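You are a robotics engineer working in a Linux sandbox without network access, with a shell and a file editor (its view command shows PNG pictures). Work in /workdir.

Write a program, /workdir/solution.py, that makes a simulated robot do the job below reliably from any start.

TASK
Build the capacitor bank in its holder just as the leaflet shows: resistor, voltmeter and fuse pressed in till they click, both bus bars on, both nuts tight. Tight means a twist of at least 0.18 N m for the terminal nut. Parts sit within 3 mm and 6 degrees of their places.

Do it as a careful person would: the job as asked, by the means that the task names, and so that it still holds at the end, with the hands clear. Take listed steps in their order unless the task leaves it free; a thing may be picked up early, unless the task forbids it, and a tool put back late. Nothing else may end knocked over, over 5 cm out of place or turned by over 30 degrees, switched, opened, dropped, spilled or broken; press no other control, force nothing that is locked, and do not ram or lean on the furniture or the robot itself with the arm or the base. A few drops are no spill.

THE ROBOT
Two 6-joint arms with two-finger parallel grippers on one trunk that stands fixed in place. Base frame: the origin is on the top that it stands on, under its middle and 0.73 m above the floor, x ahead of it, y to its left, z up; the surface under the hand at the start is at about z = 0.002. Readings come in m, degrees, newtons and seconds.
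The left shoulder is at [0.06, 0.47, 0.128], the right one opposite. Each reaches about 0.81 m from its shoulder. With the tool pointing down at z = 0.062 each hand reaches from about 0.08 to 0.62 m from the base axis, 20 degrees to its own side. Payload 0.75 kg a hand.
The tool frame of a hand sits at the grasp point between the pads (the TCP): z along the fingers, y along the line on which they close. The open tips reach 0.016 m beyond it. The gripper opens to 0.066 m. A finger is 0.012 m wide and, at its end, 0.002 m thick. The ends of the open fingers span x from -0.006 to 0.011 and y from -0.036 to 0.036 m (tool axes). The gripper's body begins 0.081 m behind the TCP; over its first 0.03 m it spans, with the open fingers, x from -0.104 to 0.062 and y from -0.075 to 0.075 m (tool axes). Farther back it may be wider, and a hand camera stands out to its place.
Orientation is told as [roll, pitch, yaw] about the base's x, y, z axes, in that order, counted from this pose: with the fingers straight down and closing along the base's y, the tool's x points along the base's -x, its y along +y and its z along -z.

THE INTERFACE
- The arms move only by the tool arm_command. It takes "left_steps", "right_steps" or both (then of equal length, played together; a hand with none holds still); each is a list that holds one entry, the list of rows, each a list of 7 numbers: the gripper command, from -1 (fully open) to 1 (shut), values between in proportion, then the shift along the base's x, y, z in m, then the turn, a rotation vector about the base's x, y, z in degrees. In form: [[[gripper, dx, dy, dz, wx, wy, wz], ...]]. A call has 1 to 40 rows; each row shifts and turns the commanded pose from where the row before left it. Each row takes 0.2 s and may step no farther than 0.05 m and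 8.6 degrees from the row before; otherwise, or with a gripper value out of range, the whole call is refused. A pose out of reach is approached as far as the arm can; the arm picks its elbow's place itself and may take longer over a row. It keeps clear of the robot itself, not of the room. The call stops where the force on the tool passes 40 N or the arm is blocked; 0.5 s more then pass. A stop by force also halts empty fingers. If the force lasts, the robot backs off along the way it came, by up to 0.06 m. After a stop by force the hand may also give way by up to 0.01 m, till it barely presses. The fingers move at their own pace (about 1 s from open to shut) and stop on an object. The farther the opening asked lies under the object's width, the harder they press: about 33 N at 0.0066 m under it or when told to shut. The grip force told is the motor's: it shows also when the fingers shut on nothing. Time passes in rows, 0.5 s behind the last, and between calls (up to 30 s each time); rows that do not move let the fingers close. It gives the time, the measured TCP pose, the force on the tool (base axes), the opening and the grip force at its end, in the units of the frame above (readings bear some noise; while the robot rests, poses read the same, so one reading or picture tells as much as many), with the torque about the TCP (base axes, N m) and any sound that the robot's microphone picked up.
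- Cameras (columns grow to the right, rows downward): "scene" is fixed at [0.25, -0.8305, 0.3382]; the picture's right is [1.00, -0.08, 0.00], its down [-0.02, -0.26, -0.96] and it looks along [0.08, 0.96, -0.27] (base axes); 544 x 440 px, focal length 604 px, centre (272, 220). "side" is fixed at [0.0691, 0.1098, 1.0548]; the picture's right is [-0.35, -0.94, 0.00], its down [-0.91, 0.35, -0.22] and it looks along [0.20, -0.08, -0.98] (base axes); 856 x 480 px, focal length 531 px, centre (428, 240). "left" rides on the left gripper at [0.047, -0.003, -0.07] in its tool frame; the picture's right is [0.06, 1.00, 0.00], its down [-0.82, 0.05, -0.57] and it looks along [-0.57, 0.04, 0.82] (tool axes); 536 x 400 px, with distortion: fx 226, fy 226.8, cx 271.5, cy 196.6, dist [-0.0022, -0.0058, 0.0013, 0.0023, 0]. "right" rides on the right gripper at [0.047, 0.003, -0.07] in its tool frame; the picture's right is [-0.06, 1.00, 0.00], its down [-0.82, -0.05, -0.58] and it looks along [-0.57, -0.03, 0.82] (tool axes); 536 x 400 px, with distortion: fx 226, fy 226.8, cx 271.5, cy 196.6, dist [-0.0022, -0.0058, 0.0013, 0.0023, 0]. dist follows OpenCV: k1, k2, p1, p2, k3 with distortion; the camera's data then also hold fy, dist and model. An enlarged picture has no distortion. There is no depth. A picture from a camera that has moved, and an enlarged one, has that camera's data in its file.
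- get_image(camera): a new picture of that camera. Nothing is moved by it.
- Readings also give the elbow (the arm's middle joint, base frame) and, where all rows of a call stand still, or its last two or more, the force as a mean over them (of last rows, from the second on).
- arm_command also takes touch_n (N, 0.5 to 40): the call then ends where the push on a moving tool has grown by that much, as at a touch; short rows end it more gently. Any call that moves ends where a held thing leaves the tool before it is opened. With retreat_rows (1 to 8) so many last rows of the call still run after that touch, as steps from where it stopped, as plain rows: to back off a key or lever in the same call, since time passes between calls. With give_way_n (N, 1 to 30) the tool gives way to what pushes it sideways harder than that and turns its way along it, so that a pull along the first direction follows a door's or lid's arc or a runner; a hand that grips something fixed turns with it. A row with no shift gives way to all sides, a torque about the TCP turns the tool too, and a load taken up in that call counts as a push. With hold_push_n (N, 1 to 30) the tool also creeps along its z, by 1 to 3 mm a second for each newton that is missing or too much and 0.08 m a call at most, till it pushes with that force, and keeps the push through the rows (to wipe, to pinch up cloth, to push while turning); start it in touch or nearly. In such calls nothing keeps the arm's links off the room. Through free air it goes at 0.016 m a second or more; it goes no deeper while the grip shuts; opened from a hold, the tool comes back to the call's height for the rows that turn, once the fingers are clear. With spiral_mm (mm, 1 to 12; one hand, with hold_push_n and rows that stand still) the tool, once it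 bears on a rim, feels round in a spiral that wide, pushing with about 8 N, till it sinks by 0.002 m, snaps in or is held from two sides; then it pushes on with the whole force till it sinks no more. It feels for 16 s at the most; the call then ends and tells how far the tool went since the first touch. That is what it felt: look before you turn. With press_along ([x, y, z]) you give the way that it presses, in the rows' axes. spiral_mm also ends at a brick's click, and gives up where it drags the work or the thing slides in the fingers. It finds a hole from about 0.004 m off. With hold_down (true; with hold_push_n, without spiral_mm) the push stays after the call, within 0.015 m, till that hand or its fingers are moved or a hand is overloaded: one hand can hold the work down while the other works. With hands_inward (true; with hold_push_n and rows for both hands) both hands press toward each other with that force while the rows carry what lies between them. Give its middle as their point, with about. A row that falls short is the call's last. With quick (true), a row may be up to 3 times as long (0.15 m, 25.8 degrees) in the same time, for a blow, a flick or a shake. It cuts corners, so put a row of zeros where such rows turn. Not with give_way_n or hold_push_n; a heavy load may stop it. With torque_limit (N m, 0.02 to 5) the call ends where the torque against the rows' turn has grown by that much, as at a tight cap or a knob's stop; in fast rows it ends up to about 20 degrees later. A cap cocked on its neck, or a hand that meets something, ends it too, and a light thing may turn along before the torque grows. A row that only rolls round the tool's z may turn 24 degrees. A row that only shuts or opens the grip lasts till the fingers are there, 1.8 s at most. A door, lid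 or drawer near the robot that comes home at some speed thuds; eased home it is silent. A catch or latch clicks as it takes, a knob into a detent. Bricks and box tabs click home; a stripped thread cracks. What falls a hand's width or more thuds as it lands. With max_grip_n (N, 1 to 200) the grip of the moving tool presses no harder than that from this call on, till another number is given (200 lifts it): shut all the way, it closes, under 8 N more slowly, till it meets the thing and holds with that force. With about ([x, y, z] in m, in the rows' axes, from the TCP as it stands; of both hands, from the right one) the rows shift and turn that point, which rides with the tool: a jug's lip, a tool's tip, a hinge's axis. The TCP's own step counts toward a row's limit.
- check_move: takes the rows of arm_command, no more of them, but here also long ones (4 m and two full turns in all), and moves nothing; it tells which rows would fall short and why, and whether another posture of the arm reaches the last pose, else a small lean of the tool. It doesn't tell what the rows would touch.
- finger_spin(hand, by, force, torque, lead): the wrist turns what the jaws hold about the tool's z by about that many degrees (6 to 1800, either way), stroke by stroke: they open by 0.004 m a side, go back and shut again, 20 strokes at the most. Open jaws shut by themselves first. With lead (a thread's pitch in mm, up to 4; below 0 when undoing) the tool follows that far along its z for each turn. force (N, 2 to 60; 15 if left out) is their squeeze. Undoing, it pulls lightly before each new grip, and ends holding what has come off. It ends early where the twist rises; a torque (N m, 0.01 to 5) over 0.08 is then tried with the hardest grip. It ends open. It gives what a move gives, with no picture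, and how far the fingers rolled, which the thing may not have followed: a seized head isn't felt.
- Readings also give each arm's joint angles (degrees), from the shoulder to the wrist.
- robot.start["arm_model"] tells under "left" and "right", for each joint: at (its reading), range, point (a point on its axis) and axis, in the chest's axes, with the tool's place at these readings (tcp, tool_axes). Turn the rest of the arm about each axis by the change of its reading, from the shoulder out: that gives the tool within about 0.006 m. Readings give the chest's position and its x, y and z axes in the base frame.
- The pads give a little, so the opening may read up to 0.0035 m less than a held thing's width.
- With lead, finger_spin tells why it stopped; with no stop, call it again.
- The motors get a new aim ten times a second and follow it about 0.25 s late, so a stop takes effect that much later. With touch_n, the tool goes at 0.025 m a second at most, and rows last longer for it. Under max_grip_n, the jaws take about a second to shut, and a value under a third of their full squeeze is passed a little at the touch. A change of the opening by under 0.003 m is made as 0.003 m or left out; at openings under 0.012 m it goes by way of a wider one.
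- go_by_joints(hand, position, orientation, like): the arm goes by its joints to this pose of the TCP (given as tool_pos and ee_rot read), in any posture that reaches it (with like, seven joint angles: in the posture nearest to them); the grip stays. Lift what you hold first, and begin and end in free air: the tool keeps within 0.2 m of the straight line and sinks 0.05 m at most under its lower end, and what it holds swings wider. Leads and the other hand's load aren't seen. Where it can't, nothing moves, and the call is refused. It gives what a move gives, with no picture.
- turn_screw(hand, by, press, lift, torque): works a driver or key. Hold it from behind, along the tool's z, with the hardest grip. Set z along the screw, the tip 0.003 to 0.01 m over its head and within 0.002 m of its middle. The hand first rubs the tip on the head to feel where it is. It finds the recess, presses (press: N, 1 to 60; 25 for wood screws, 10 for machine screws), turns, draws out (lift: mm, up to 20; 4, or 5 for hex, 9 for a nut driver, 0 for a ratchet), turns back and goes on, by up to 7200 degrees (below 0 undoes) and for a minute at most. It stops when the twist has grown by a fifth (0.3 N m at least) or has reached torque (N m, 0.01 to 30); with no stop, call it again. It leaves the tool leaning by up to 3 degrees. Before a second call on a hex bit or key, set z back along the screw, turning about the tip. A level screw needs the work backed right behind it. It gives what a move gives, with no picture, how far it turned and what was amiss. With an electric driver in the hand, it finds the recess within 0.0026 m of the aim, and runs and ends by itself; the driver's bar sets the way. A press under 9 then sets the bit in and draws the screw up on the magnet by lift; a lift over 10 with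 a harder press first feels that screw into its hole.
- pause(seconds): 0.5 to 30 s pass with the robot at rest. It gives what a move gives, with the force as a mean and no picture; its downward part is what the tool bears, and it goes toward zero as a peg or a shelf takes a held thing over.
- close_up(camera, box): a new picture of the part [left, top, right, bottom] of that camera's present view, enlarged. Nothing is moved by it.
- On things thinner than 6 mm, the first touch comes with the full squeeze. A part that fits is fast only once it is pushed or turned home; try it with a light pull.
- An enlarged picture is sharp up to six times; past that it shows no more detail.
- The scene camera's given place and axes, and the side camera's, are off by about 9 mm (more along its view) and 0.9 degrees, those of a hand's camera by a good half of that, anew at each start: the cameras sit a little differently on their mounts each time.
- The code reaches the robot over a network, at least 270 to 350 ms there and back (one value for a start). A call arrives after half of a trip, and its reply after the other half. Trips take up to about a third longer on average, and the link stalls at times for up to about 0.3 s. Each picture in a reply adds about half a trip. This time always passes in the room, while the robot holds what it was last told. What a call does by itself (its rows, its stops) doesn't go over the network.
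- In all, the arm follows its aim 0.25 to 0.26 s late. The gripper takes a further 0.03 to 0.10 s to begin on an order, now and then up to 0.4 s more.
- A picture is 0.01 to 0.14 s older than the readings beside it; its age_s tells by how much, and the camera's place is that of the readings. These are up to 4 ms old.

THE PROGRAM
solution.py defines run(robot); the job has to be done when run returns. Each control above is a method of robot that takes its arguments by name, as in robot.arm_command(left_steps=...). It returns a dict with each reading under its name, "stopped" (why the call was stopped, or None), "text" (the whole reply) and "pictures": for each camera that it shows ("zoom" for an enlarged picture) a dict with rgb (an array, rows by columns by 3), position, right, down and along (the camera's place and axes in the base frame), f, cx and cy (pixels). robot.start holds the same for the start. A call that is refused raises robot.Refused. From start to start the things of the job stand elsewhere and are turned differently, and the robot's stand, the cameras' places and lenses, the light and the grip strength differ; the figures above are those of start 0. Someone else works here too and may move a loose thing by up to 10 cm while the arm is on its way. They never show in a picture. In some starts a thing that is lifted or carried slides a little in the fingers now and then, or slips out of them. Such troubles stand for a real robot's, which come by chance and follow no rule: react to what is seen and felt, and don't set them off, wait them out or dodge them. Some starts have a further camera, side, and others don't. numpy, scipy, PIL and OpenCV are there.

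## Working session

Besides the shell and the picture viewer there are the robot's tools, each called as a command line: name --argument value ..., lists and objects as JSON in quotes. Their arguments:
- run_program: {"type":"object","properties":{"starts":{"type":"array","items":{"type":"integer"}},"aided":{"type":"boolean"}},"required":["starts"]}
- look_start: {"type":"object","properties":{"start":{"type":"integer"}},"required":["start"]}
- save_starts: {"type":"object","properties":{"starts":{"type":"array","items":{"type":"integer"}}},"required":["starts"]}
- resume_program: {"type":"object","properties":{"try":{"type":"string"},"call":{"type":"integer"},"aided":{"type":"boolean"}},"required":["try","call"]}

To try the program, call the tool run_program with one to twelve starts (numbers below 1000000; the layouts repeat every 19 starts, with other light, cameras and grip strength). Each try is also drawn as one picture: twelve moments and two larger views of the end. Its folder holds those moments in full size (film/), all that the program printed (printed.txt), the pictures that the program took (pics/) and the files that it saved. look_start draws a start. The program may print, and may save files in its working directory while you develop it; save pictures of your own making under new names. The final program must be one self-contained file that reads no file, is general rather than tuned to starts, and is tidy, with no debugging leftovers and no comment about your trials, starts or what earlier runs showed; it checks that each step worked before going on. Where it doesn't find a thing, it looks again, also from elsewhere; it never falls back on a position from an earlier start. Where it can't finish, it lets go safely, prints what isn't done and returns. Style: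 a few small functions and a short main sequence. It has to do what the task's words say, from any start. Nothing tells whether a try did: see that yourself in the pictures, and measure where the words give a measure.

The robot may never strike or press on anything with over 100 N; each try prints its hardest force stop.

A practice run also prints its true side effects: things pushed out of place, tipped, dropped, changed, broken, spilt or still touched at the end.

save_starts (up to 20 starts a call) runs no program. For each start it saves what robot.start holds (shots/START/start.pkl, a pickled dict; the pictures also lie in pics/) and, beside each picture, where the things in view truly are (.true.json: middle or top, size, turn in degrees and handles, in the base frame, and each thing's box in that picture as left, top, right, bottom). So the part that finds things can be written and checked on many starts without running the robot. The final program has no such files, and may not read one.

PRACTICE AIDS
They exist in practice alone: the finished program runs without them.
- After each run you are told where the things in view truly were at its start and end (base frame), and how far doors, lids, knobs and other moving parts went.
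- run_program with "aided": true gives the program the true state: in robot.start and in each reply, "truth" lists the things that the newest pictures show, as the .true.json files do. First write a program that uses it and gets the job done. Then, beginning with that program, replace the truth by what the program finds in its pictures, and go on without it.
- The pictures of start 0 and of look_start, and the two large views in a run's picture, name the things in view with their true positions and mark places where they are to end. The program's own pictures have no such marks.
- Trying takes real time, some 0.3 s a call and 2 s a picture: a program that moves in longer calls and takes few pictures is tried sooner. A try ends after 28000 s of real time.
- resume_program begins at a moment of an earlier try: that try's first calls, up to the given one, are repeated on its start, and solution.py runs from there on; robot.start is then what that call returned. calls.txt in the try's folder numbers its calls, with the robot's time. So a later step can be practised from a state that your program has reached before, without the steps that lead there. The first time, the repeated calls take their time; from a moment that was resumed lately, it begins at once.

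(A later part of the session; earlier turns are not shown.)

```bash
cd /workdir && cat src/sa_assembly.py
```

```text
# ---------------------------------------------------------------- fitting the parts into the holder

CLICKING = ("resistor", "voltmeter", "fuse")
NUDGES = [pose(np.array(shift) * MM) for shift in ((1.5, 0, 0), (-1.5, 0, 0), (0, 1.5, 0), (0, -1.5, 0))]
STROKE = 155
TWIST_SEATED, TWIST_ENOUGH, TWIST_SOUGHT = 0.12, 0.24, 0.29


def line_up(bench, move):
    """Hover over the place and look at the part and the holder; returns where the place is seen."""
    arm, part = move.arm, move.part
    come_down(arm, move.goal @ inv(part.held), carry(part.held, part.kind.foot), part.kind.entry + 0.015)
    check_hold(move)
    slid = twist(part.held @ move.grasp)
    if norm(slid[3:]) > (4 if part.kind.name == "nut" else 20) * DEG:
        raise Trouble(f"the {part.kind.name} has turned in the fingers")
    view = arm.view(carry(move.goal, lattice((-0.07, -0.07, 0), (0.07, 0.07, 0), 1)))
    others = bench.scene(part)[1:] + [arm.fingers(), (part.kind.shape, arm.tool @ part.held)]
    return place_seen(bench, view, move.goal, others)


def has_caught(arm):
    """Give the nut its first turn, and try with a light pull whether the thread has taken it."""
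    arm.roll(STROKE, 10, torque_limit=TWIST_SEATED)
    arm.relax()
    height = arm.tool[2, 3]
    for _ in range(3):
        arm.trim(raised(arm.tool, 0.004), TIPS)
    return arm.tool[2, 3] - height < 2 * MM


def press(move, goal):
    """Push the held part straight down into this place; returns whether it went in."""
    arm, kind = move.arm, move.part.kind
    target, points = goal @ inv(move.part.held), carry(move.part.held, kind.foot)
    if kind.name in CLICKING:
        return push(arm, target, points, 0.032, 0.005)
    push(arm, target, points, 0.007, 0.005)
    height = arm.miss(target, points)[1]
    return height < kind.entry and has_caught(arm) if kind.name == "nut" else height < 0.004


def insert(bench, move):
    """Bring the gripped part into its place, a little turned or to one side if it catches; returns that place."""
    arm, part, kind = move.arm, move.part, move.part.kind
    below = raised(levelled(part.pose), move.goal[2, 3] - part.pose[2, 3])
    if bench.entered_place(part) == move.place and press(move, below):
        return below
    bring(bench, move)
    for nudge in [*spin("z", (0, 0, 5, -5) if kind.name == "can" else (0, 0)), *NUDGES]:
        goal = line_up(bench, move) @ nudge
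        close_in(arm, goal @ inv(part.held), carry(part.held, kind.foot), kind.entry + 0.002, 0.8 * MM)
        if press(move, goal):
            return goal
    raise Trouble(f"the {kind.name} does not go into its place")


def grip_again(move, goal):
    """Let the nut go, roll the hand back and take the nut anew."""
    arm = move.arm
    arm.relax()
    arm.set_opening(move.width + 0.01)
    arm.roll(-STROKE, 22)
    yaw = heading((inv(goal) @ arm.tool @ inv(move.grasp))[:, 0])
    close_in(arm, goal @ spin("z", yaw) @ move.grasp, TIPS, 0.002, 2 * MM)
    grip(move)


def wring(arm):
    """Turn on by degrees till the twist is reached or the fingers begin to slide off.

    Returns the least twist once the slack is taken up, and the greatest.
    """
    start, twists = arm.tool[:2, 3], []
    for _ in range(9):
        arm.roll(arm.joints[5] + 4, 2, rest=3)
        twists.append(arm.reply[arm.name + "_moment"][2])
        if twists[-1] >= TWIST_SOUGHT or norm(arm.tool[:2, 3] - start) > 2 * MM:
            break
    return min(twists[1:] or twists), max(twists)


def screw_on(move, goal):
    """Run the nut down its stud, stroke by stroke, till it has borne the twist in three grips."""
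    arm, proofs, seated = move.arm, 0, False
    move.part.pose, move.part.held = goal, None
    for _ in range(25):
        grip_again(move, goal)
        if seated:
            least, greatest = wring(arm)
            seated = least > TWIST_SEATED
            proofs = proofs + (greatest > TWIST_ENOUGH) if seated else 0
            if proofs == 3:
                return arm.relax()
        else:
            arm.roll(STROKE, 10, torque_limit=TWIST_SEATED)
            seated = bool(arm.reply["stopped"])
    raise Trouble("the nut does not get tight")


def seen_seated(bench, move):
    """The part as a look finds it, if it has gone all the way into its place."""
    kind = move.part.kind
    bench.forget(move.part)
    part = look_into(bench, kind, move.goal)
    if part is None:
        raise Lost(f"the {kind.name} is not seen in its place")
    if carry(inv(move.goal) @ part.pose, kind.foot)[:, 2].max() > 0.0045:
        raise Trouble(f"the {kind.name} does not sit in its place")
    return part


def fit_in(bench, move):
    """Put the part into its place, and hear it click or see that it stays there."""
    kind, clicks = move.part.kind, move.arm.clicks
    take(bench, move)
    goal = insert(bench, move)
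    if kind.name == "nut":
        screw_on(move, goal)
    let_go(move)
    if kind.name in CLICKING and move.arm.clicks <= clicks:
        raise Trouble(f"the {kind.name} has not clicked")
    part = move.part if kind.name in CLICKING else seen_seated(bench, move)
    part.pose, part.place = move.goal, move.place


def put_aside(bench, move):
    """Set the part down at a stop on its way, and see how it stands there."""
    part, has_fallen = move.part, bench.is_upset and not move.part.is_upright
    take(bench, move)
    bring(bench, move)
    set_down(move, move.goal)
    look_at(bench, move)
    if has_fallen:
        bench.forget(part)
        identify(bench, part.kind, part.pose)


def recover(bench, move, is_lost):
    """After a trouble, put back what is still held, let go, and note what is no longer known."""
    part = move.part
    bench.mishaps += [part.pose @ move.grasp, move.goal @ move.grasp]
    is_lost = is_lost or part.held is not None
    with contextlib.suppress(Trouble):
        if is_holding(move):
            put_back(bench, move)
    with contextlib.suppress(Trouble):
        if move.arm.grip > 0.99:
            let_go(move)
    if is_lost:
        bench.is_upset |= part.is_touched
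        bench.forget(part)


def install(bench, kind):
    """Fill one place of this kind, trying anew after each trouble; what lies on the holder is taken first."""
    to_fill, misses = len(bench.free_places(kind)), 0
    for _ in range(16):
        if bench.lost is not None or not bench.loose(kind):
            with contextlib.suppress(Trouble):
                find_parts(bench)
        moves = [move for move in (plan(bench, part) for part in bench.loose(kind)) if move.cost < np.inf]
        if not moves and misses:
            raise Trouble(f"no {kind.name} is found within reach")
        if not moves:
            bench.is_upset, misses = True, 1
            continue
        move = min(moves, key=lambda m: (-bench.floor(m.part.middle), m.cost))
        try:
            move.part.is_touched = False
            (put_aside if move.place is None else fit_in)(bench, move)
        except Trouble as trouble:
            print("trying again:", trouble)
            recover(bench, move, isinstance(trouble, Lost))
        if len(bench.free_places(kind)) < to_fill:
            return
    raise Trouble(f"the {kind.name} could not be fitted")


def run(robot):
    arms = [Arm(robot, name) for name in ("left", "right")]
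    to_do = [kind for kind in KINDS.values() for _ in kind.places]
    try:
        for arm in arms:
            park(arm)
        bench = Bench(arms, calibrate(arms))
        while to_do:
            install(bench, to_do[0])
            to_do.pop(0)
        print("The capacitor bank is built.")
    except Trouble as trouble:
        print(f"Stopped, as {trouble}. Not fitted:", ", ".join(kind.name for kind in to_do))
    for arm in arms:
        with contextlib.suppress(Trouble):
            park(arm)
```

```bash
cd /workdir && cat src/s6_bench.py src/s7_planner.py
```

```text
# ---------------------------------------------------------------- the parts, their places and what stands in the way

PAD_TIP = np.array([3.3, 0, 16.7]) * MM
LEAFLET_FOOT = 0.515
ROUND = range(0, 360, 15)
UPRIGHT, ON_SIDE, UPSIDE_DOWN, OTHER_SIDE = spin("x", (0, 90, 180, 270))
ON_END, ABOUT_FACE = spin("y", 90), spin("z", 180)


class Kind:
    """A kind of part. Lengths are given in mm.

    pinches: (point, frame whose y is the closing line, width); passes: how far the fingertips may pass the point;
    places: (x, y, z, yaw) in the holder; entry: how deep it goes into or onto its place; flips: motions after which
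    it looks much the same; rests: how it is laid out on a table; tumbles: how else it may lie after a fall.
    """

    def __init__(self, name, pinches, passes, places, entry, flips, rests, tumbles, any_yaw=False, pad=PAD_TIP):
        self.name, self.shape, self.entry, self.any_yaw = name, SHAPES[name], entry * MM, any_yaw
        self.places = [flat(x * MM, y * MM, z * MM, yaw) for x, y, z, yaw in places]
        self.rests, self.tumbles = rests, tumbles
        options = [(pose(np.array(point) * MM) @ frame @ spin("y", pitch) @ DOWN @ pose((0, 0, depth * MM) - pad),
                    width * MM, 1 - depth / max(passes))
                   for (point, frame, width), pitch, depth in itertools.product(pinches, range(-180, 180, 10), passes)]
        self.grasps, self.widths, self.shallow = map(np.array, zip(*options))
        low, high = self.shape.corners.min(0), self.shape.corners.max(0)
        self.middle, self.size = (low + high) / 2, high - low
        self.bounds, self.foot = lattice(low, high, 0.03), lattice(low, high * (1, 1, 0) + low * (0, 0, 1), 0.3)
        self.surround = lattice(low - 0.008, high + 0.008, 0.1)
        self.lookalikes = pose(self.middle * (1, 0, 1)) @ np.array([UPRIGHT, *flips]) @ pose(-self.middle * (1, 0, 1))
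        self.paint, self.is_long = self.shape.solids[0][0], self.size[0] > 0.1
        self.level = 0.004 if self.is_long else np.ptp(carry(rests[-1], self.shape.corners)[:, 2]) / 2 + 0.003

    def resting(self, rest, point, yaws):
        """The poses of the part when it rests this way up, with its middle over a point of a level surface."""
        poses = spin("z", yaws) @ rest
        poses[:, :3, 3] += point - carry(poses, self.middle) * (1, 1, 0)
        return raised(poses, point[2] - carry(poses[0], self.shape.corners)[:, 2].min())


def from_the_top(tools):
    """Whether a hand comes from above and closes along the level."""
    return (tools[..., 2, 2] < -0.48) & (np.abs(tools[..., 2, 1]) < 0.2)


def around(point, widths, frame=UPRIGHT):
    return [(point, frame @ spin("z", yaw), width) for yaw, width in widths.items()]


def bar_kind(name, place):
    pinches = around((-27, 0, 16), {0: 12, 90: 28, 180: 12, 270: 28})
    flips = [pose((x * MM, 0, 0)) @ turn for x in (0, -54, 54) for turn in (UPRIGHT, ABOUT_FACE)][1:]
    return Kind(name, pinches, (7, 3), [place], 11.7, flips, [UPRIGHT], [ON_SIDE, OTHER_SIDE])


KINDS = {kind.name: kind for kind in [
    Kind("resistor", around((0, 0, 14.5), {0: 15, 90: 50, 180: 15, 270: 50})
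         + around((0, 0, 11), {0: 22, 180: 22}, ON_SIDE), (0.5, 3, 5), [(-85, FRONT_ROW, 0, 0)], 6.7,
         [spin(axis, 180) for axis in "yzx"], [UPRIGHT, ON_SIDE], [ON_END]),
    Kind("voltmeter", around((0, 0, 15), {0: 26, 90: 48, 180: 26, 270: 48})
         + around((0, 0, 12.3), {0: 24.5, 180: 24.5}, ON_SIDE), (3, 5.5), [(0, FRONT_ROW, 0, 0)], 6.7,
         [ABOUT_FACE], [UPRIGHT], [ON_SIDE, UPSIDE_DOWN, OTHER_SIDE, ON_END]),
    Kind("fuse", around((0, 0, 21), dict.fromkeys(ROUND, 18)), (2.5, 6), [(85, FRONT_ROW, 0, 0)], 11.8,
         [UPSIDE_DOWN], [UPRIGHT, ON_SIDE], [], any_yaw=True),
    Kind("can", around((0, 0, 42), dict.fromkeys(ROUND, 40)), (8,), [(x, 0, 0, 0) for x in RINGS], 14,
         [*spin("z", range(10, 360, 10)), *(pose((0, 0, -10.5 * MM)) @ UPSIDE_DOWN @ spin("z", ROUND))],
         [UPRIGHT], [ON_END, OTHER_SIDE]),
    bar_kind("black bar", (-27, -10, 63.3, 0)),
    bar_kind("red bar", (27, 10, 63.3, 180)),
    Kind("nut", around((0, 0, 11.5), dict.fromkeys(ROUND, 27.5)), (1.5, 6),
         [(*at, 66.3, 0) for at in POSTS.values()], 8.7, [], [UPRIGHT], [ON_SIDE, UPSIDE_DOWN], any_yaw=True,
         pad=PAD_TIP * (0, 1, 1)),
]}


def levelled(T):
    """The pose, turned about its origin so that one of its axes is upright, if that axis nearly is."""
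    axis = np.abs(T[2, :3]).argmax()
    turn = np.cross(T[:3, axis] * np.sign(T[2, axis]), (0, 0, 1))
    return pose(T[:3, 3]) @ pose(turn=turn * (norm(turn) < 8 * DEG)) @ pose(-T[:3, 3]) @ T


class Part:
    """pose: where it last stood; held: its pose in the tool's frame, while in a hand; place: the one it fills."""

    def __init__(self, kind, T):
        self.kind, self.pose, self.held, self.place = kind, T, None, None
        self.is_touched = False

    @property
    def middle(self):
        return carry(self.pose, self.kind.middle)

    @property
    def is_upright(self):
        return self.pose[2, 2] > 0.9

    @property
    def bottom(self):
        return carry(self.pose, self.kind.shape.corners)[:, 2].min()


def hand_points(opening):
    """Points on the fingers, then on the gripper's rail, camera, bracket and wrist, in the tool's frame."""
    finger = [(x, y, 16.7 - back) for back in (0, 8, 17, 27, 39, 51)
              for x in (-3 - 0.45 * back, 3.3, 9.6 + 0.32 * back) for y in (0, 2.5 + 0.42 * back)]
    finger = np.array(finger) * MM + (0, opening / 2, 0)
    return np.vstack([finger, finger * (1, -1, 1), HAND_BODY])


HAND_BODY = np.vstack([lattice((-24, -75, -68), (24, 75, -68), 30), lattice((42, -10, -64), (55, 10, -64), 20),
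                       lattice((63, -10, -76), (63, 10, -76), 20), lattice((-96, -24, -86), (-56, 24, -86), 25),
                       lattice((-106, -24, -106), (-106, 24, -106), 25),
                       lathe([(52, z) for z in range(-110, -281, -34)], angles=np.arange(0, 360, 30))]) * MM


def distances(points, block):
    """How far the points lie outside a block: (pose, half size, whether it is round about its z)."""
    T, half, is_round = block
    over = np.abs(carry(inv(T), points)) - half
    if is_round:
        over = np.stack([norm(over[..., :2] + half[:2]) - half[0], over[..., 2]], -1)
    return norm(np.maximum(over, 0)) + np.minimum(over.max(-1), 0)


def blocks(scene):
    return [(T @ pose(middle), half, is_round) for shape, T in scene for middle, half, is_round in shape.blocks]


def slab(foot, low, high):
    """The room of a leaflet whose foot runs along y at this x and which leans back."""
    middle = pose((foot, (low + high) / 2, 0)) @ spin("y", 28) @ pose((0.1, 0, 0.1))
    return middle, np.array([0.1, (high - low) / 2, 0.21]), False


class Bench:
    """What is known of the table: the holder, the parts, and the room that belongs to other things.

    lost: where a part was last seen; is_upset: a part may have fallen; mishaps: poses of the tool that went wrong.
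    """

    def __init__(self, arms, holder):
        self.arms, self.holder, self.parts = arms, holder, []
        self.lost, self.is_upset, self.mishaps, self.failed_looks = None, False, [], []

    def missing(self):
        return [kind for kind in KINDS.values() if sum(part.kind is kind for part in self.parts) < len(kind.places)]

    def loose(self, kind):
        return [part for part in self.parts if part.kind is kind and part.place is None]

    def forget(self, part):
        self.parts = [other for other in self.parts if other is not part]
        self.lost = part.middle

    def note(self, part):
        self.parts.append(part)
        self.lost = self.lost if self.missing() else None
        return part

    def is_own(self, points):
        """Whether these points lie on the stretch of the table that belongs to this job."""
        return np.abs(points[..., 1] - self.holder[1, 3] - 0.04) < 0.41

    def floor(self, point):
        """The height of the table or of the holder's plate under this point."""
        x, y, _ = carry(inv(self.holder), point) / MM
        return PLATE_TOP if abs(x) < 155 and -82 < y < 38 else MM

    def scene(self, without=None):
        return [(HOLDER, self.holder)] + [(p.kind.shape, p.pose) for p in self.parts if p is not without]

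    def obstacles(self, without=None):
        y, low, high = self.holder[1, 3], -0.8, 0.8
        for depth, beside, _ in (point for part in self.parts for point in carry(part.pose, part.kind.bounds)):
            if depth > LEAFLET_FOOT + 0.015 and abs(beside - y) > 0.15:
                low, high = (low, min(high, beside - 0.04)) if beside > y else (max(low, beside + 0.04), high)
        fixed = [slab(LEAFLET_FOOT, low, high), slab(0.39, y + 0.42, 1), slab(LEAFLET_FOOT, -1, y - 0.38),
                 (pose((0.3, y + 0.75, 0)), np.array([0.3, 0.25, 0.1]), False),
                 (pose((0.4, y - 0.63, 0)), np.array([0.2, 0.25, 0.04]), False),
                 (np.eye(4), np.array([0.055, 0.055, 1]), True)]
        fixed += [(pose((0.06, side * 0.47, 0)), np.array([0.095, 0.095, 0.17]), True) for side in (-1, 1)]
        return fixed + blocks(self.scene(without))

    def free_places(self, kind):
        taken = [part.place for part in self.parts if part.kind is kind]
        return {k: self.holder @ T for k, T in enumerate(kind.places) if k not in taken}

    def entered_place(self, part):
        """The free place in or on which the part already stands, if any."""
        kind = part.kind
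        for k, goal in self.free_places(kind).items():
            off = twist(inv(goal) @ part.pose)
            tilt = np.arccos(min(goal[:3, 2] @ part.pose[:3, 2], 1)) if kind.any_yaw else norm(off[3:])
            if norm(off[:2]) < 0.005 and abs(off[2]) < kind.entry + 0.004 and tilt < 10 * DEG:
                return k


def clearance(points, obstacles, floor=-1.0, most=0.04):
    """The least distance of each set of points (last but one axis) from the obstacles that rise above the floor."""
    least = np.full(points.shape[:-1], most)
    cloud = points.reshape(-1, 3)
    low, high = cloud.min(0) - most, cloud.max(0) + most
    for block in obstacles:
        middle, extent = block[0][:3, 3], np.abs(block[0][:3, :3]) @ block[1]
        if middle[2] + extent[2] > floor + MM and np.all((middle + extent > low) & (middle - extent < high)):
            near = np.all(np.abs(points - middle) < extent + most, axis=-1)
            least[near] = np.minimum(least[near], distances(points[near], block))
    return least.min(-1)


# ---------------------------------------------------------------- choosing arms, grasps and stops on the way

def approach_opening(width):
    return np.minimum(width + 0.016, FULL_OPENING)


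def grasp_costs(bench, kind, T, floor, obstacles, fitting):
    """For each arm and grasp, how awkward it is to hold a part at this pose; fitting: it is being put in its place."""
    arms, tools = bench.arms, T @ kind.grasps
    lean = np.arccos(np.clip(-tools[:, 2, 2], -1, 1)) / DEG
    costs = np.full((len(arms), len(tools)), np.inf)
    is_screwing = fitting and kind.name == "nut"
    usable = from_the_top(tools) & ((lean < 3) & (kind.shallow == 0) if is_screwing else lean < 90 - 45 * fitting)
    for width in np.unique(kind.widths[usable]):
        chosen = np.flatnonzero(usable & (kind.widths == width))
        points = carry(tools[chosen], hand_points(width + 0.008 if fitting else approach_opening(width)))
        heights = points[..., 2] - floor
        cost = 5 * np.exp(-clearance(points, obstacles, floor) / (4 * MM)) + 0.5 * kind.shallow[chosen]
        cost += (lean[chosen] / (25 if fitting else 45)) ** 2 + 0.3 * (width > 0.045)
        cost += (2 + 2 * fitting) * (kind.is_long and width > 0.02)
        cost += np.exp((1.5 * MM - heights.min(1).clip(-0.01)) / (0.5 * MM))
        cost += np.exp((0.012 - heights[:, -len(HAND_BODY):].min(1)) / 0.005)
        for mishap in bench.mishaps:
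            cost += 0.6 * np.exp(-norm(twist(inv(mishap) @ tools[chosen]) / np.repeat((0.03, 25 * DEG), 3)) ** 2)
        for own, arm in zip(costs, arms):
            joints = joints_for(arm.shoulder, raised(tools[chosen], 0.025))
            margins = arm.margins(joints) / (2.5, 5, 7, 8, 4, 8)
            margins[:, 4] = np.minimum(margins[:, 4], (joints[:, 4] - 20) / 10)
            own[chosen] = 3 * is_screwing * (joints[:, 5] > -30)
            own[chosen] += np.where(margins.min(1) > 0.4, cost + 2 * np.exp(-margins.clip(0)).sum(1), np.inf)
    return costs


def stops(bench, part, obstacles):
    """Roomy poses on the table between the arms at which a part can be set down to be taken anew."""
    kind, mat_edge = part.kind, bench.holder[0, 3] - 0.166
    rests = [UPRIGHT] + [levelled(part.pose)] * (not part.is_upright) + [ON_SIDE] * int(part.pose[2, 2] < -0.9)
    for x, y in itertools.product((0.15, 0.245), (-0.1, 0, 0.1)):
        spots = lattice((x - 0.03, y - 0.04, 0), (x + 0.03, y + 0.04, 0), 0.011)
        dislike = 0.2 * norm(spots - (x, y, 0)) + 0.02 * (np.abs(spots[:, 0] - mat_edge) < 0.02)
        for turned in np.vstack([kind.resting(rest, (0, 0, MM), range(0, 360, 30)) for rest in rests]):
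            room = clearance(spots[:, None] + carry(turned, kind.bounds), obstacles, 0.002, 0.03)
            best = np.argmax(room - dislike)
            if room[best] > 0.01:
                yield pose(spots[best]) @ turned


STOP_COST = 1.5
Move = collections.namedtuple("Move", "cost part arm grasp width goal place")


def plan(bench, part):
    """The first move of the easiest way to bring the part to a free place; place is None for a stop on the table."""
    kind, obstacles, entered = part.kind, bench.obstacles(part), bench.entered_place(part)
    goals = [(T @ spin("z", yaw), k) for k, T in bench.free_places(kind).items()
             for yaw in (ROUND if kind.any_yaw else [0])]
    if entered is not None:
        goals = [min(goals, key=lambda goal: (goal[1] != entered, norm(twist(inv(goal[0]) @ part.pose)[3:])))]
    taking = grasp_costs(bench, kind, part.pose, part.bottom, obstacles, False)
    totals = np.array([grasp_costs(bench, kind, T, T[2, 3] + 0.0067 * (kind.name != "nut"), obstacles, True)
                       for T, _ in goals])
    if entered is None and (taking + totals).min() > STOP_COST + 1:
        places = list(stops(bench, part, obstacles))
        costs = np.array([grasp_costs(bench, kind, T, MM, obstacles, False) for T in places])
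        costs = costs.reshape(-1, *taking.shape)
        direct = onward = totals.min(0)
        for _ in range(4):
            via = costs + (costs + onward).min((1, 2), keepdims=True) + STOP_COST
            onward = np.minimum(direct, via.min(0, initial=np.inf))
        goals, totals = goals + [(T, None) for T in places], np.concatenate([totals, via])
    totals = totals + taking
    goal, arm, grasp = np.unravel_index(totals.argmin(), totals.shape)
    return Move(totals.min(), part, bench.arms[arm], kind.grasps[grasp], kind.widths[grasp], *goals[goal])
```

```bash
cd /workdir && cat src/s8_finder.py
```

```text
# ---------------------------------------------------------------- finding the parts

ON_TABLE = [4 * MM] * 3 + [2.5 * DEG] * 3
SEEN = 0.55


def evidence(colours, paint):
    """How much each colour looks like this paint."""
    if paint == "black":
        return -colours[..., 2] - 0.5 * norm(colours[..., :2])
    a, b = PAINT_FEATURES[paint][:2] / norm(PAINT_FEATURES[paint][:2])
    return colours[..., :2] @ (a, b) - 1.5 * np.abs(colours[..., :2] @ (-b, a))


def has_its_colour(view, kind, T, scene, leeway=28):
    """Whether the picture has the part's main hue, to within so many degrees, where the part should be."""
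    pixels = view.project(carry(T, lattice(kind.middle - kind.size / 2, kind.middle + kind.size / 2, 0.004)))
    paints, _, owners = view.cast(pixels, [(kind.shape, T)] + scene)
    pixels = pixels[(paints == kind.paint) & (owners == 0) & view.inside(pixels)]
    if kind.paint == "black" or not len(pixels):
        return len(pixels) > 0
    colour = sample(view.features, pixels).mean((0, 1))
    return norm(colour[:2]) > 0.035 and abs(wrapped(heading(colour) - heading(PAINT_FEATURES[kind.paint]))) < leeway


def uncovered(view, scene):
    """Which pixels show none of the known things, the holder's plate and rings apart."""
    mask = np.ones(view.rgb.shape[:2], np.uint8)
    for shape, T in scene:
        for paint, corners, _ in shape.solids:
            if paint not in ("plate", "wall", "rim"):
                cv2.fillConvexPoly(mask, cv2.convexHull(view.project(carry(T, corners)).astype(np.int32)), 0)
    return cv2.erode(mask, np.ones((5, 5), np.uint8))


def spots(view, kind, scene, allowed, most):
    """Where on the table patches of the part's paint and size stand out: (point, yaws to try)."""
    step = 2 * MM
    colours, seen, places = from_above(view, kind.level, step)
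    seen *= cv2.remap(uncovered(view, scene), view.project(places).astype(np.float32), None, cv2.INTER_NEAREST)
    length, width = kind.size[:2] / step
    like = np.where(seen > 0, evidence(colours, kind.paint), -1).astype(np.float32)
    like = cv2.morphologyEx(like, cv2.MORPH_CLOSE, np.ones((int(0.8 * width) | 1,) * 2, np.uint8))
    like = cv2.morphologyEx(like + 2 - 2 * seen, cv2.MORPH_TOPHAT, np.ones((int(width + 16) | 1,) * 2, np.uint8))
    like = 0.15 * np.tanh(like / 0.15) * seen
    best, turns = np.zeros_like(like), np.zeros_like(like)
    cells = np.stack(np.meshgrid(*[np.arange(-int(length / 2) - 4, int(length / 2) + 5)] * 2, 0, indexing="ij"), -1)
    for yaw in range(0, 180, 3) if kind.is_long else [0]:
        x, y, _ = np.abs(np.moveaxis(carry(spin("z", -yaw), cells[:, :, 0]), -1, 0))
        core = (x < length / 2) & (y < width / 2) if kind.is_long else np.hypot(x, y) < (length + width) / 4
        flank = cv2.dilate(core.astype(np.uint8), np.ones((7, 7), np.uint8)) > core
        match = cv2.filter2D(like, -1, core / core.sum() - 0.5 * flank / flank.sum(), borderType=cv2.BORDER_CONSTANT)
        best, turns = np.maximum(best, match), np.where(match > best, yaw, turns)
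    steep = view.camera[2, 3] > 0.7 * norm(places[..., :2] - view.camera[:2, 3])
    best *= allowed(places) & steep
    for _ in range(most):
        cell = np.unravel_index(best.argmax(), best.shape)
        if best[cell] > 0.02:
            yield places[cell], turns[cell] + np.array([0, 180]) if kind.is_long else ROUND
        best[norm(places - places[cell]) < 0.012 + kind.size[0] / 2] = 0


def likest(view, kind, guesses, scene, reach):
    """These poses, each shifted by up to reach (m) to explain the colours best, with their correlations, best first."""
    corners = [view.project(carry(T, kind.shape.corners)) for T in guesses]
    middle = carry(guesses[0], kind.middle)
    per_mm = view.scale(middle) * MM
    cell = max(1, per_mm * (1.5 if kind.is_long or kind.name == "can" else 0.7))
    low = np.min(corners, (0, 1)) - 7 * per_mm
    mask = np.zeros((((np.max(corners, (0, 1)) + 7 * per_mm - low) / cell).astype(int) + 1)[::-1], np.uint8)
    cv2.fillConvexPoly(mask, cv2.convexHull(((np.vstack(corners) - low) / cell).astype(np.int32)), 1)
    mask = cv2.dilate(mask, np.ones((int(10 * per_mm / cell) | 1,) * 2, np.uint8))
    pixels = np.argwhere(mask)[:, ::-1] * cell + low
    inside = view.inside(pixels)
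    free = uncovered(view, scene)[tuple(pixels[inside].astype(int).T[::-1])] > 0
    if free.sum() < 0.5 * len(pixels):
        return [(guesses[0], 0.0)]
    pixels = pixels[inside][free]
    steps = np.arange(-round(reach / MM * per_mm / cell), round(reach / MM * per_mm / cell) + 1) * cell
    shifts = np.array(list(itertools.product(steps, steps)))
    seen = sample(view.features, pixels + shifts[:, None])
    paints = np.array([view.cast(pixels, [(kind.shape, T)])[0] for T in guesses])
    drawn = np.tile(np.median(seen[len(shifts) // 2][(paints == "").mean(0) > 0.5], 0), paints.shape + (1,))
    for paint in {solid[0] for solid in kind.shape.solids}:
        drawn[paints == paint] = PAINT_FEATURES[paint]
    seen, drawn = ((a - a.mean(1, keepdims=True)).reshape(len(a), -1) for a in (seen, drawn))
    match = (drawn @ seen.T) / (norm(drawn)[:, None] * norm(seen) + 1e-9)
    moves = view.on_level(view.project(middle) + shifts[match.argmax(1)], middle[2]) - middle
    return [(pose(moves[k]) @ guesses[k], match[k].max()) for k in np.argsort(-match.max(1), kind="stable")]


def guess_pose(bench, view, kind, point, yaws, scene):
    """How a part of this kind may lie near the point: poses and their correlations, best first."""
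    point = np.r_[point[:2], bench.floor(point)]
    guesses = np.vstack([kind.resting(rest, point, yaws[:1] if kind.any_yaw and abs(rest[2, 2]) > 0.9 else yaws)
                         for rest in kind.rests + kind.tumbles * bench.is_upset])
    return likest(view, kind, guesses, scene, 0.005 + 0.2 * min(kind.size[0], 0.05))


def lettering(view, T, scene):
    """How well the resistor's words show on its top at this pose: below 0 if it is blank, 0 if it is out of sight."""
    top = lattice((-20, -5, 22), (20, 5, 22), 0.5)
    inked = (np.abs(top[:, 1]) < 2.2) & (np.searchsorted(np.ravel(LETTERING), top[:, 0]) % 2 == 1)
    pixels, eye = view.project(carry(T, top * MM)), carry(inv(T), view.camera[:3, 3]) - top.mean(0) * MM
    if eye[2] < 0.3 * norm(eye) or view.cast(pixels, [(SHAPES["resistor"], T)] + scene)[2].any():
        return 0
    paleness = sample(view.features, pixels)[:, 0, 0]
    return paleness[inked].mean() - paleness[~inked].mean() - 0.03


def settle(view, kind, T, scene, reach=0.01):
    """A part that rests at about this pose, fitted to the picture: its pose and found share."""
    T, share = locate(view, kind.shape, levelled(T), pose(carry(T, kind.middle)), reach, 3 if kind.is_long else 20,
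                      ON_TABLE, scene)
    if kind.name == "resistor":
        T = max(T @ kind.lookalikes, key=lambda turned: lettering(view, turned, scene))
    return T, share


def likeliest(view, kind, guesses, scene, reach=0.01):
    """Of these (pose, merit), the best when the found share of its outline is added: pose, merit and share."""
    fits = [(*settle(view, kind, T, scene, reach), match) for T, match in guesses]
    T, share, match = max(fits, key=lambda found: found[1] + found[2])
    return T, match, share


def viewpoint(bench, kind, T):
    """An arm and its joint angles for a clear, slanting look at a part: at a bar's side, or at a lying can's end."""
    middle, tilts = carry(T, kind.middle), np.array([-35, -20, 0, 35])
    backs = np.array([pose((-0.015, 0, -0.125 / np.cos(tilt * DEG))) for tilt in tilts])
    tools = (pose(middle) @ spin("z", ROUND)[:, None] @ spin("y", tilts) @ DOWN @ backs).reshape(-1, 4, 4)
    eyes = carry(tools, bench.arms[0].mount[:3, 3])
    sights = (eyes - middle) / norm(eyes - middle)[:, None]
    cost = np.abs(np.arccos(sights[:, 2]) - 0.35)
    if kind.is_long or kind.name == "resistor":
        cost = 5 * (0.45 - np.abs(np.cross(sights, T[:3, 0])[:, 2])).clip(0) - np.abs(tools[:, :3, 1] @ T[:3, 0])
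    elif kind.name == "can" and abs(T[2, 2]) < 0.5:
        cost = 5 * (0.55 - np.abs(sights @ T[:3, 2])).clip(0)
    obstacles = bench.obstacles()
    sight_lines = middle + sights[:, None] * np.arange(0.02, 0.12, 0.01)[:, None]
    cost += 2 * np.exp(-clearance(sight_lines, obstacles).clip(-0.005) / 0.01)
    cost += 10 * np.exp(-clearance(carry(tools, hand_points(FULL_OPENING)), obstacles) / 0.008)
    cost += sum(np.exp(-norm(eyes - eye) / 0.04) for eye in bench.failed_looks)
    options = []
    for arm in bench.arms:
        joints = joints_for(arm.shoulder, tools)
        effort = np.abs(joints - arm.joints).max(1) / 300 + 0.3 * is_parked(arm)
        options += zip(np.where(arm.margins(joints).min(1) > 0, cost + effort, np.inf), [arm] * len(tools), joints)
    return min(options, key=lambda option: option[0])


def close_look(bench, kind, T):
    """A picture of what lies at this pose, taken from near by, and the known things that may hide it."""
    cost, arm, joints = viewpoint(bench, kind, T)
    if cost > 8:
        raise Trouble(f"the {kind.name} cannot be seen from near by")
    travel(bench, arm, joints, hand_points(arm.open_to(FULL_OPENING)))
    around_it = carry(T, kind.middle) + lattice(-np.ones(3), np.ones(3), 2) * (0.012 + kind.size.max() / 2)
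    return arm.view(around_it), bench.scene() + [arm.fingers()]


def examine(bench, kind, T):
    """Take a close look at what may be a part, and return it if it is one."""
    view, scene = close_look(bench, kind, T)
    middle = carry(T, kind.middle)
    near = spots(view, kind, scene, lambda p: norm(p - middle) < 0.13, 1) if kind.is_long else [(middle, ROUND)]
    for point, yaws in near:
        guesses = guess_pose(bench, view, kind, point, yaws, scene)[:1 + 5 * bench.is_upset]
        T = likeliest(view, kind, guesses, scene, max(0.01, 0.6 * kind.size.min()))[0]
        lookalikes = likest(view, kind, T @ kind.lookalikes, scene, 0.001)
        T, match, share = likeliest(view, kind, lookalikes if kind.is_long else lookalikes[:1], scene)
        if share > max(0.7, 1.2 - match) and has_its_colour(view, kind, T, scene, 28 if bench.is_own(point) else 13):
            return Part(kind, T)
    bench.failed_looks.append(view.camera[:3, 3])


def place_seen(bench, view, goal, others):
    """Where this picture shows a place of the holder."""
    holder, share, _ = fit([view], HOLDER, bench.holder, [2 * MM] * 3 + [0.5 * DEG] * 3, 0.003, others)
    return holder @ inv(bench.holder) @ goal if share > 0.5 else goal


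def look_into(bench, kind, goal):
    """Look whether a part stands in or on this place; notes and returns it if so."""
    view, scene = close_look(bench, kind, goal)
    seen = place_seen(bench, view, goal, scene[1:] + [(kind.shape, goal)])
    guesses = [(seen, 0.05), (raised(seen, 0.7 * kind.entry), 0)]
    guesses += [(seen @ flip, 0) for flip in kind.lookalikes[1:] if kind.is_long]
    T, _, share = likeliest(view, kind, guesses, scene)
    if share > SEEN and has_its_colour(view, kind, T, scene):
        return bench.note(Part(kind, goal @ inv(seen) @ T))
    bench.failed_looks.append(view.camera[:3, 3])


def overlook(bench, arm, joints):
    """A wide picture from there, and the fingers in it."""
    travel(bench, arm, joints, hand_points(arm.open_to(FULL_OPENING)))
    return arm.view(), arm.fingers()


def glimpses(bench, kind, views, radius):
    """Poses at which these pictures may show a part of this kind, the likeliest first.

    Beyond the job's own stretch of the table, only this radius around the place of a lost part counts.
    """
    def allowed(places):
        x, y = places[..., 0], places[..., 1] - bench.holder[1, 3]
        strayed = bench.lost is not None and norm((places - bench.lost)[..., :2]) < radius
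        return (x > 0.03) & (x < np.where(np.abs(y) < 0.11, LEAFLET_FOOT, 0.6)) & (bench.is_own(places) | strayed)

    found = []
    for view, fingers in views:
        scene = bench.scene() + [fingers]
        for point, yaws in spots(view, kind, scene, allowed, 2 + len(kind.places)):
            T, match = guess_pose(bench, view, kind, point, yaws, scene)[0]
            T, share, _ = fit([view], kind.shape, T, ON_TABLE, 0.004, scene)
            if match + share > 1 and match > 0.3:
                found.append((match + share + bench.is_own(point), T))
    return [T for _, T in sorted(found, key=lambda f: -f[0])]


def searches(bench):
    """Rounds of looks: first around the place where a part was lost, then over the whole table in several ways."""
    def over(x, y, roll=0):
        arm = bench.arms[int(y < 0)]
        return arm, arm.reachable(flat(x, y, 0.27, roll) @ DOWN)

    if bench.lost is not None:
        arm = bench.arms[int(bench.lost[1] < 0)]
        yield [(arm, aimed(arm, bench.lost * (1, 1, 0), 0.27, 0, 0, roll)) for roll in (-45, 45)]
    for rows in (((0.11, 0.2), (0.28, 0.2), (0.44, 0.18)), ((0.44, 0.3), (0.36, 0.06), (0.2, 0.08), (0.22, 0.36))):
        yield [over(x, side * y) for side in (1, -1) for x, y in rows[::side]]
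    yield [over(x, side * y, -side * 90) for side in (1, -1) for x in (0.18, 0.4) for y in (0.04, 0.2, 0.38)]


def identify(bench, kind, T):
    """Note the part that lies at about this pose, if there is one; a fallen one gets a second look."""
    with contextlib.suppress(Trouble):
        part = examine(bench, kind, T)
        if part and bench.is_upset and not part.is_upright:
            part = examine(bench, kind, part.pose) or part
        if part:
            bench.note(part)


def search_views(bench, kind, views, radius):
    """Examine what these pictures suggest, till no part of this kind is missing."""
    tried = []
    for T in glimpses(bench, kind, views, radius):
        middle = carry(T, kind.middle)
        known = [distances(middle, block) < 0.003 for block in blocks(bench.scene()[1:])]
        if kind in bench.missing() and not any(known + [norm(middle - point) < 0.015 for point in tried]):
            tried.append(middle)
            identify(bench, kind, T)


def find_parts(bench):
    """Look till every part is known, or every way of looking has been tried."""
    for kind in bench.missing():
        for goal in bench.free_places(kind).values():
            if bench.lost is not None and norm((carry(goal, kind.middle) - bench.lost)[:2]) < 0.025:
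                look_into(bench, kind, goal)
    for count, looks in enumerate(searches(bench)):
        views = [overlook(bench, arm, joints) for arm, joints in looks if bench.missing()]
        for kind in sorted(bench.missing(), key=lambda kind: -kind.size.max()):
            search_views(bench, kind, views, 0.13 + 0.08 * count)
    bench.lost = None
```

```bash
cd /workdir && cat src/s0_geometry.py src/s1_shapes.py src/s4_arm.py
```

```text
"""Builds the capacitor bank: resistor, voltmeter and fuse, then the cans, the bus bars and the terminal nuts.

Every thing is located by fitting its shape to the pictures of the hand cameras. The holder serves to calibrate
both arms. A part that cannot go straight to its place is set down and taken anew, and one that is lost is sought.
"""
import collections
import contextlib
import itertools

import cv2
import numpy as np
from scipy.optimize import least_squares
from scipy.spatial import ConvexHull
from scipy.spatial.transform import Rotation

MM = 0.001
DEG = np.pi / 180


# ---------------------------------------------------------------- poses (4 x 4 matrices, or stacks of them)

def pose(shift=(0, 0, 0), turn=(0, 0, 0)):
    """The pose with this shift (m) and this rotation vector (rad)."""
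    T = np.eye(4)
    T[:3, :3] = cv2.Rodrigues(np.array(turn, float))[0]
    T[:3, 3] = shift
    return T


def spin(axis, degrees):
    """The turn about the axis "x", "y" or "z"."""
    angle = np.asarray(degrees) * DEG
    i, j = {"x": (1, 2), "y": (2, 0), "z": (0, 1)}[axis]
    T = np.tile(np.eye(4), angle.shape + (1, 1))
    T[..., i, i] = T[..., j, j] = np.cos(angle)
    T[..., j, i], T[..., i, j] = np.sin(angle), -np.sin(angle)
    return T


def flat(x, y, z, yaw):
    return pose((x, y, z)) @ spin("z", yaw)


def raised(T, height):
    return pose((0, 0, height)) @ T


def inv(T):
    out = np.array(T)
    out[..., :3, :3] = T[..., :3, :3].swapaxes(-1, -2)
    out[..., :3, 3:] = -out[..., :3, :3] @ T[..., :3, 3:]
    return out


def carry(T, points):
    points = np.asarray(points)
    return points @ T[..., :3, :3].swapaxes(-1, -2) + (T[..., :3, 3] if points.ndim == 1 else T[..., None, :3, 3])


def twist(T):
    """Shift and rotation vector of a pose, as six numbers."""
    return np.concatenate([T[..., :3, 3], Rotation.from_matrix(T[..., :3, :3]).as_rotvec()], -1)


def heading(direction):
    return np.arctan2(direction[..., 1], direction[..., 0]) / DEG


def wrapped(degrees):
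    return (degrees + 180) % 360 - 180


def norm(v):
    return np.linalg.norm(v, axis=-1)


def lattice(low, high, spacing):
    axes = [np.linspace(a, b, int(np.ceil((b - a) / spacing)) + 1) for a, b in zip(low, high)]
    return np.array(list(itertools.product(*axes)))


# ---------------------------------------------------------------- shapes: painted convex solids

PAINTS = {
    "plate": (200, 200, 198), "rim": (235, 235, 233), "wall": (140, 140, 138), "black": (50, 50, 54),
    "red": (200, 55, 52), "brass": (205, 165, 60), "blue": (35, 60, 165), "green": (60, 160, 90),
    "yellow": (205, 180, 45), "orange": (205, 100, 45), "copper": (200, 125, 65), "white": (220, 220, 222),
    "lid": (65, 65, 68), "key": (165, 170, 180), "glass": (85, 80, 75), "hole": (50, 35, 20),
    "boss": (205, 165, 60), "finger": (45, 43, 42), "any": (175, 185, 180),
}
SHEENS = {"brass": (255, 255, 250), "boss": (255, 255, 250), "copper": (120, 50, 25), "blue": (130, 160, 210)}


def box(x, y, z, bevel=0):
    """Corners of a box with these ranges and bevelled edges."""
    corners = np.array(list(itertools.product(x, y, z)), float)
    inward = np.sign(corners.mean(0) - corners) * bevel
    return np.vstack([corners + inward * (1 - keep) for keep in np.eye(3)])


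def lathe(profile, at=(0, 0), angles=np.arange(0, 360, 10)):
    """Corners of an upright round solid with this profile of (radius, height)."""
    return np.array([(at[0] + r * np.cos(a), at[1] + r * np.sin(a), z) for r, z in profile for a in angles * DEG])


def disc(radius, z, at=(0, 0)):
    return lathe([(radius, z - 0.05), (radius, z)], at)


class Shape:
    """Solids, given as (paint, corners in mm), with points along their edges. "any" only hides things."""

    def __init__(self, solids, spacing=1.5):
        self.solids, edges = [], []
        for paint, corners in solids:
            corners = np.unique(corners.round(6), axis=0) * MM
            hull = ConvexHull(corners)
            normals = hull.equations[:, :3]
            self.solids.append((paint, corners[hull.vertices], np.unique(hull.equations.round(7), axis=0)))
            for i, k in itertools.product(range(len(normals)), range(3)):
                j = hull.neighbors[i, k]
                if paint != "any" and i < j and normals[i] @ normals[j] < 0.9999:
                    a, b = corners[np.delete(hull.simplices[i], k)]
                    count = int(norm(b - a) / (spacing * MM) + 0.7)
                    for t in (np.arange(count) + 0.5) / max(count, 1):
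                        edges.append(np.r_[a + t * (b - a), (b - a) / norm(b - a), normals[i], normals[j],
                                           len(self.solids) - 1])
        self.edges = np.array(edges).reshape(-1, 13)
        self.corners = np.vstack([corners for _, corners, _ in self.solids])
        self.blocks = [((c.max(0) + c.min(0)) / 2, np.ptp(c, axis=0) / 2, len(c) > 30) for _, c, _ in self.solids
                       if np.ptp(c[:, 2]) > 1.5 * MM]


def socket(x, length, width):
    """The four walls of a socket in the holder's front row."""
    ranges = [((x - length, x + length), sorted((FRONT_ROW + s * width, FRONT_ROW + s * (width - 3.2))))
              for s in (-1, 1)]
    ranges += [(sorted((x + s * length, x + s * (length - 3.2))), (FRONT_ROW - width, FRONT_ROW + width))
               for s in (-1, 1)]
    return [("black", box(xs, ys, (0, 6.7))) for xs, ys in ranges]


def holder_shape():
    solids = [("plate", box((-155, 155), (-82, 38.1), (-5, 0), 1))] + socket(-85, 28.6, 11.1) + socket(0, 27.6, 16.6)
    solids += [("black", lathe([(12.8, 0), (12.8, 11.8)], (85, FRONT_ROW))), ("any", disc(11, 11.9, (85, FRONT_ROW)))]
    for x in RINGS:
        solids += [("wall", lathe([(24.7, 0), (24.7, 14)], (x, 0))), ("rim", disc(24.7, 14.05, (x, 0))),
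                   ("wall", disc(21.6, 14.1, (x, 0))), ("any", box((x - 6, x + 6), (-25, -20), (0, 14.2)))]
    for paint, at in POSTS.items():
        solids += [(paint, lathe([(10.5, 0), (8.8, 63.3)], at)),
                   ("brass", lathe([(3.2, 63.3), (3.2, 73.5), (2.2, 75)], at))]
    return Shape(solids, 2)


def can_shape():
    solids = [("blue", lathe([(18.65, 0), (20, 1.5), (20, 60)])), ("lid", disc(18, 60.15)),
              ("key", box((-3.7, 3.7), (-26, -19), (0, 14.6))), ("any", box((-7.5, 7.5), (-20.3, -18), (14.6, 58)))]
    for paint, at in (("white", (0, -10)), ("red", (0, 10))):
        solids += [(paint, lathe([(7.05, 60), (7.05, 61.25)], at)), ("any", lathe([(5, 60), (5, 63), (2.6, 70.5)], at))]
    return Shape(solids)


def bar_shape(paint):
    solids = [(paint, box((-119, 119), (-7.5, 7.5), (0, 3))), (paint, box((-41, -13), (-6, 6), (3, 27), 1))]
    for x in range(-108, 109, 54):
        solids += [("copper", disc(6.5, 3.1, (x, 0))), ("any", disc(4, 3.2, (x, 0)))]
    return Shape(solids)


def finger_shape(opening, halo=0):
    """Both fingers in the tool's frame; with a halo (mm) they only hide what is behind them."""
    solids = []
    for side in (-1, 1):
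        tip = box((-1.6 - halo, 8.2 + halo), (-halo / 2, 1.9 + halo), (16.7 + halo,) * 2)
        root = box((-19.3 - halo, 18.6 + halo), (4.8 - halo / 2, 23.7 + halo), (-34.3, -34.3))
        for paint, corners in (("any" if halo else "finger", np.vstack([tip, root])),
                               ("any", np.vstack([root, box((-32, 32), (9, 32), (-62, -45))]))):
            solids.append((paint, (corners + (0, opening / 2, 0)) * (1, side, 1)))
    return Shape(solids)


FRONT_ROW, RINGS, POSTS = -58, (-81, -27, 27, 81), {"black": (-135, -10), "red": (135, 10)}
PLATE_TOP = 0.01
LETTERING = ((-18.5, -11.5), (-9, -3), (1.2, 12.2), (14.6, 18.3))
HOLDER = holder_shape()
SHAPES = {
    "resistor": Shape([("green", box((-25, 25), (-7.6, 7.6), (0, 22), 1.15))]
                      + [("any", box(word, (-2.2, 2.2), (22, 22.05))) for word in LETTERING], 1),
    "voltmeter": Shape([("yellow", box((-24, 24), (-13.05, 13.05), (0, 24.15), 1.2)),
                        ("glass", box((-18.5, 18.5), (-2.7, 9.65), (24, 24.6)))], 1),
    "fuse": Shape([("orange", lathe([(9, 12.5), (9, 30.5), (7.5, 32)])),
                   ("brass", lathe([(7.5, 0), (8.7, 1.2), (8.7, 12.5)]))], 1),
    "can": can_shape(),
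    "black bar": bar_shape("black"),
    "red bar": bar_shape("red"),
    "nut": Shape([("brass", lathe([(12.9, 5), (13.85, 6.2), (13.85, 16.6), (12.9, 18)])), ("hole", disc(3.2, 18.05)),
                  ("boss", lathe([(8.1, 0), (8.7, 0.6), (8.7, 5)])), ("hole", disc(3.2, 0))], 1),
}


# ---------------------------------------------------------------- an arm with its gripper and camera

DOWN = np.diag([-1.0, 1, -1, 1])
FULL_OPENING = 0.066


class Trouble(Exception):
    """A step that could not be done."""


def camera_pose(picture):
    axes = Rotation.from_matrix(np.array([picture["right"], picture["down"], picture["along"]]).T)
    return pose(picture["position"], axes.as_rotvec())


class Arm:
    """Poses and joint angles are the true ones, as far as the calibration (offsets, mount) knows them."""

    def __init__(self, robot, name):
        self.robot, self.name = robot, name
        self.shoulder = carry(pose(robot.start["chest position"]), robot.start["arm_model"][name]["point"][1])
        self.lens = robot.start["pictures"][name]
        self.offsets, self.grip, self.clicks = np.zeros(6), -1.0, 0
        self.take(robot.start)
        self.mount = inv(self.tool) @ camera_pose(self.lens)

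    def take(self, reply, aim=None):
        """Note the readings of a reply. Without a known aim, the joints are taken to rest at their sag."""
        turn = Rotation.from_euler("xyz", reply[self.name + "_ee_rot"], degrees=True).as_rotvec()
        self.read = joints_for(self.shoulder, pose(reply[self.name + "_tool_pos"], turn) @ DOWN)
        self.opening, self.reply = reply[self.name + "_grip_width"], reply
        self.aim = self.read + np.mean(lag_range(self.read), 0) if aim is None else aim
        self.clicks += reply["text"].count("snap") - reply["text"].count("pop")

    @property
    def limits(self):
        return np.array([WAIST_RANGES[self.name]] + OTHER_RANGES).T + self.offsets

    def margins(self, joints):
        return np.minimum(joints - self.limits[0], self.limits[1] - joints)

    @property
    def joints(self):
        return self.read + self.offsets

    @property
    def tool(self):
        return tool_at(self.shoulder, self.joints)

    def call(self, control, **arguments):
        try:
            return getattr(self.robot, control)(**arguments)
        except self.robot.Refused as refusal:
            raise Trouble(f"the robot refused a call ({refusal})")

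    def command(self, aims, rest, **options):
        """Lead the joints' aim through these angles, then stand still for some rows."""
        poses = tool_at(self.shoulder, np.vstack([self.aim] + list(aims) + [aims[-1]] * rest))
        shifts, turns = np.diff(poses[:, :3, 3], axis=0), twist(poses[1:] @ inv(poses[:-1]))[:, 3:] / DEG
        pieces = np.maximum(norm(shifts) / 0.048, norm(turns) / np.where(norm(shifts) < 1e-7, 23, 8.4)).astype(int) + 1
        rows = [[self.grip, *step] for step in np.repeat(np.c_[shifts, turns] / pieces[:, None], pieces, 0).tolist()]
        for first in range(0, len(rows), 40):
            reply = self.call("arm_command", **{self.name + "_steps": [rows[first:first + 40]]}, **options)
            if reply["stopped"] or "out of reach" in reply["text"]:
                return self.take(reply)
        self.take(reply, aims[-1])

    def follow(self, path, rest=2, pace=0.04):
        """Move through these joint angles in free air, leading each joint by its sag and friction."""
        here, lag, aims = self.joints, self.aim - self.read, []
        for goal in np.clip(path, *self.limits):
            steps = np.linspace(here, goal, 9)
            poses = tool_at(self.shoulder, steps)
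            moves = twist(inv(poses[:-1]) @ poses[1:])
            rows = int(8 * max(norm(moves[:, :3]).max() / pace, norm(moves[:, 3:]).max() / (7 * DEG))) + 1
            for joints in np.linspace(here, goal, rows + 1)[1:]:
                lag = np.clip(lag + (goal - here) / rows, *lag_range(joints))
                aims.append(joints - self.offsets + lag)
            here = goal
        self.command(aims, rest)
        self.aim = self.read + np.clip(self.aim - self.read, *lag_range(self.read))
        if self.reply["stopped"]:
            raise Trouble(f"the {self.name} hand was stopped on its way ({self.reply['stopped']})")

    def correction(self, joints, target, points):
        """The change of elbow and wrist that brings these points of the tool to where the target pose has them.

        Waist and shoulder stay, since they start with a jerk.
        """
        def miss(angles):
            tool = tool_at(self.shoulder, angles)
            gaps = (carry(tool, points) - carry(target, points)) * (1, 1, 0.5) / np.sqrt(len(points))
            return np.r_[gaps.ravel() / MM, 0.3 * twist(inv(target) @ tool)[3:] / DEG]

        error = miss(joints)
        slopes = np.array([(miss(joints + 0.1 * step) - error) / 0.1 for step in np.eye(6)[2:]]).T
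        return np.r_[0, 0, np.linalg.lstsq(slopes, -error, rcond=None)[0]]

    def poised(self, target, points, height):
        """The joint angles this high over the target from which elbow and wrist alone can reach it."""
        joints = self.reachable(target)
        for _ in range(2):
            joints = joints + self.correction(joints, raised(target, height), points)
        return joints

    def relax(self, joints=slice(None)):
        """Take the load off these joints, so that they rest in the middle of their friction."""
        aim = self.aim.copy()
        aim[joints] = (self.read + np.mean(lag_range(self.read), 0))[joints]
        self.command([aim], 0)

    def trim(self, target, points):
        """A short step toward the target; returns by how much the points stayed higher than meant."""
        step = 0.85 * self.correction(self.joints, target, points)
        meant = carry(tool_at(self.shoulder, self.joints + step), points)[:, 2].mean()
        self.command(np.linspace(self.aim, self.aim + step, int(abs(step).max() / 0.8) + 2)[1:], 1)
        return carry(self.tool, points)[:, 2].mean() - meant

    def miss(self, target, points):
        """How far these points of the tool lie beside (at most) and over (in the mean) their places."""
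        gaps = carry(self.tool, points) - carry(target, points)
        return norm(gaps[:, :2]).max(), gaps[:, 2].mean()

    def roll(self, angle, pace, rest=1, **options):
        """Turn the last joint alone, by this many degrees a row."""
        step = np.eye(6)[5] * (angle - self.joints[5])
        self.command(np.linspace(self.aim, self.aim + step, int(abs(step[5]) / pace) + 2)[1:], rest, **options)

    def open_to(self, opening):
        """Choose the opening for the next moves."""
        self.grip = float(np.clip(1 - 2 * opening / FULL_OPENING, -1, 1))
        return opening

    def set_opening(self, opening):
        self.open_to(opening)
        self.command([self.aim], 1)

    def view(self, points=None):
        """A picture, enlarged around these points of the room if any are given."""
        size = np.array(self.lens["rgb"].shape[1::-1])
        middle, scale = size / 2, 1.0
        if points is not None:
            local = carry(inv(self.tool @ self.mount), points)
            pixels = self.lens["f"] * local[:, :2] / np.maximum(local[:, 2:], 0.02) + (self.lens["cx"], self.lens["cy"])
            low, high = np.clip([pixels.min(0), pixels.max(0)], 0, size)
            scale = np.clip(((high - low + 16) / size).max(), 0.2, 1)
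            middle = np.clip((low + high) / 2, scale * size / 2, size - scale * size / 2)
        corners = np.r_[middle - scale * size / 2, middle + scale * size / 2].round().astype(int)
        reply = self.call("close_up", camera=self.name, box=corners.tolist())
        return View(reply["pictures"]["zoom"], self.tool @ self.mount)

    def fingers(self):
        return finger_shape(self.opening / MM, 1.5), self.tool

    def reachable(self, tool):
        """Joint angles for this pose, leaning the tool about its grasp point as far as the reach demands."""
        outward = tool[:3, 3] - self.shoulder
        axis = np.cross(tool[:3, 2], outward)
        for lean in np.arange(0, 60, 0.5):
            turn = pose(turn=axis / norm(axis) * lean * DEG)
            joints = joints_for(self.shoulder, pose(tool[:3, 3]) @ turn @ pose(-tool[:3, 3]) @ tool)
            if joints[2] >= self.limits[0, 2] and joints[4] <= self.limits[1, 4]:
                break
        return joints.clip(*self.limits)
```

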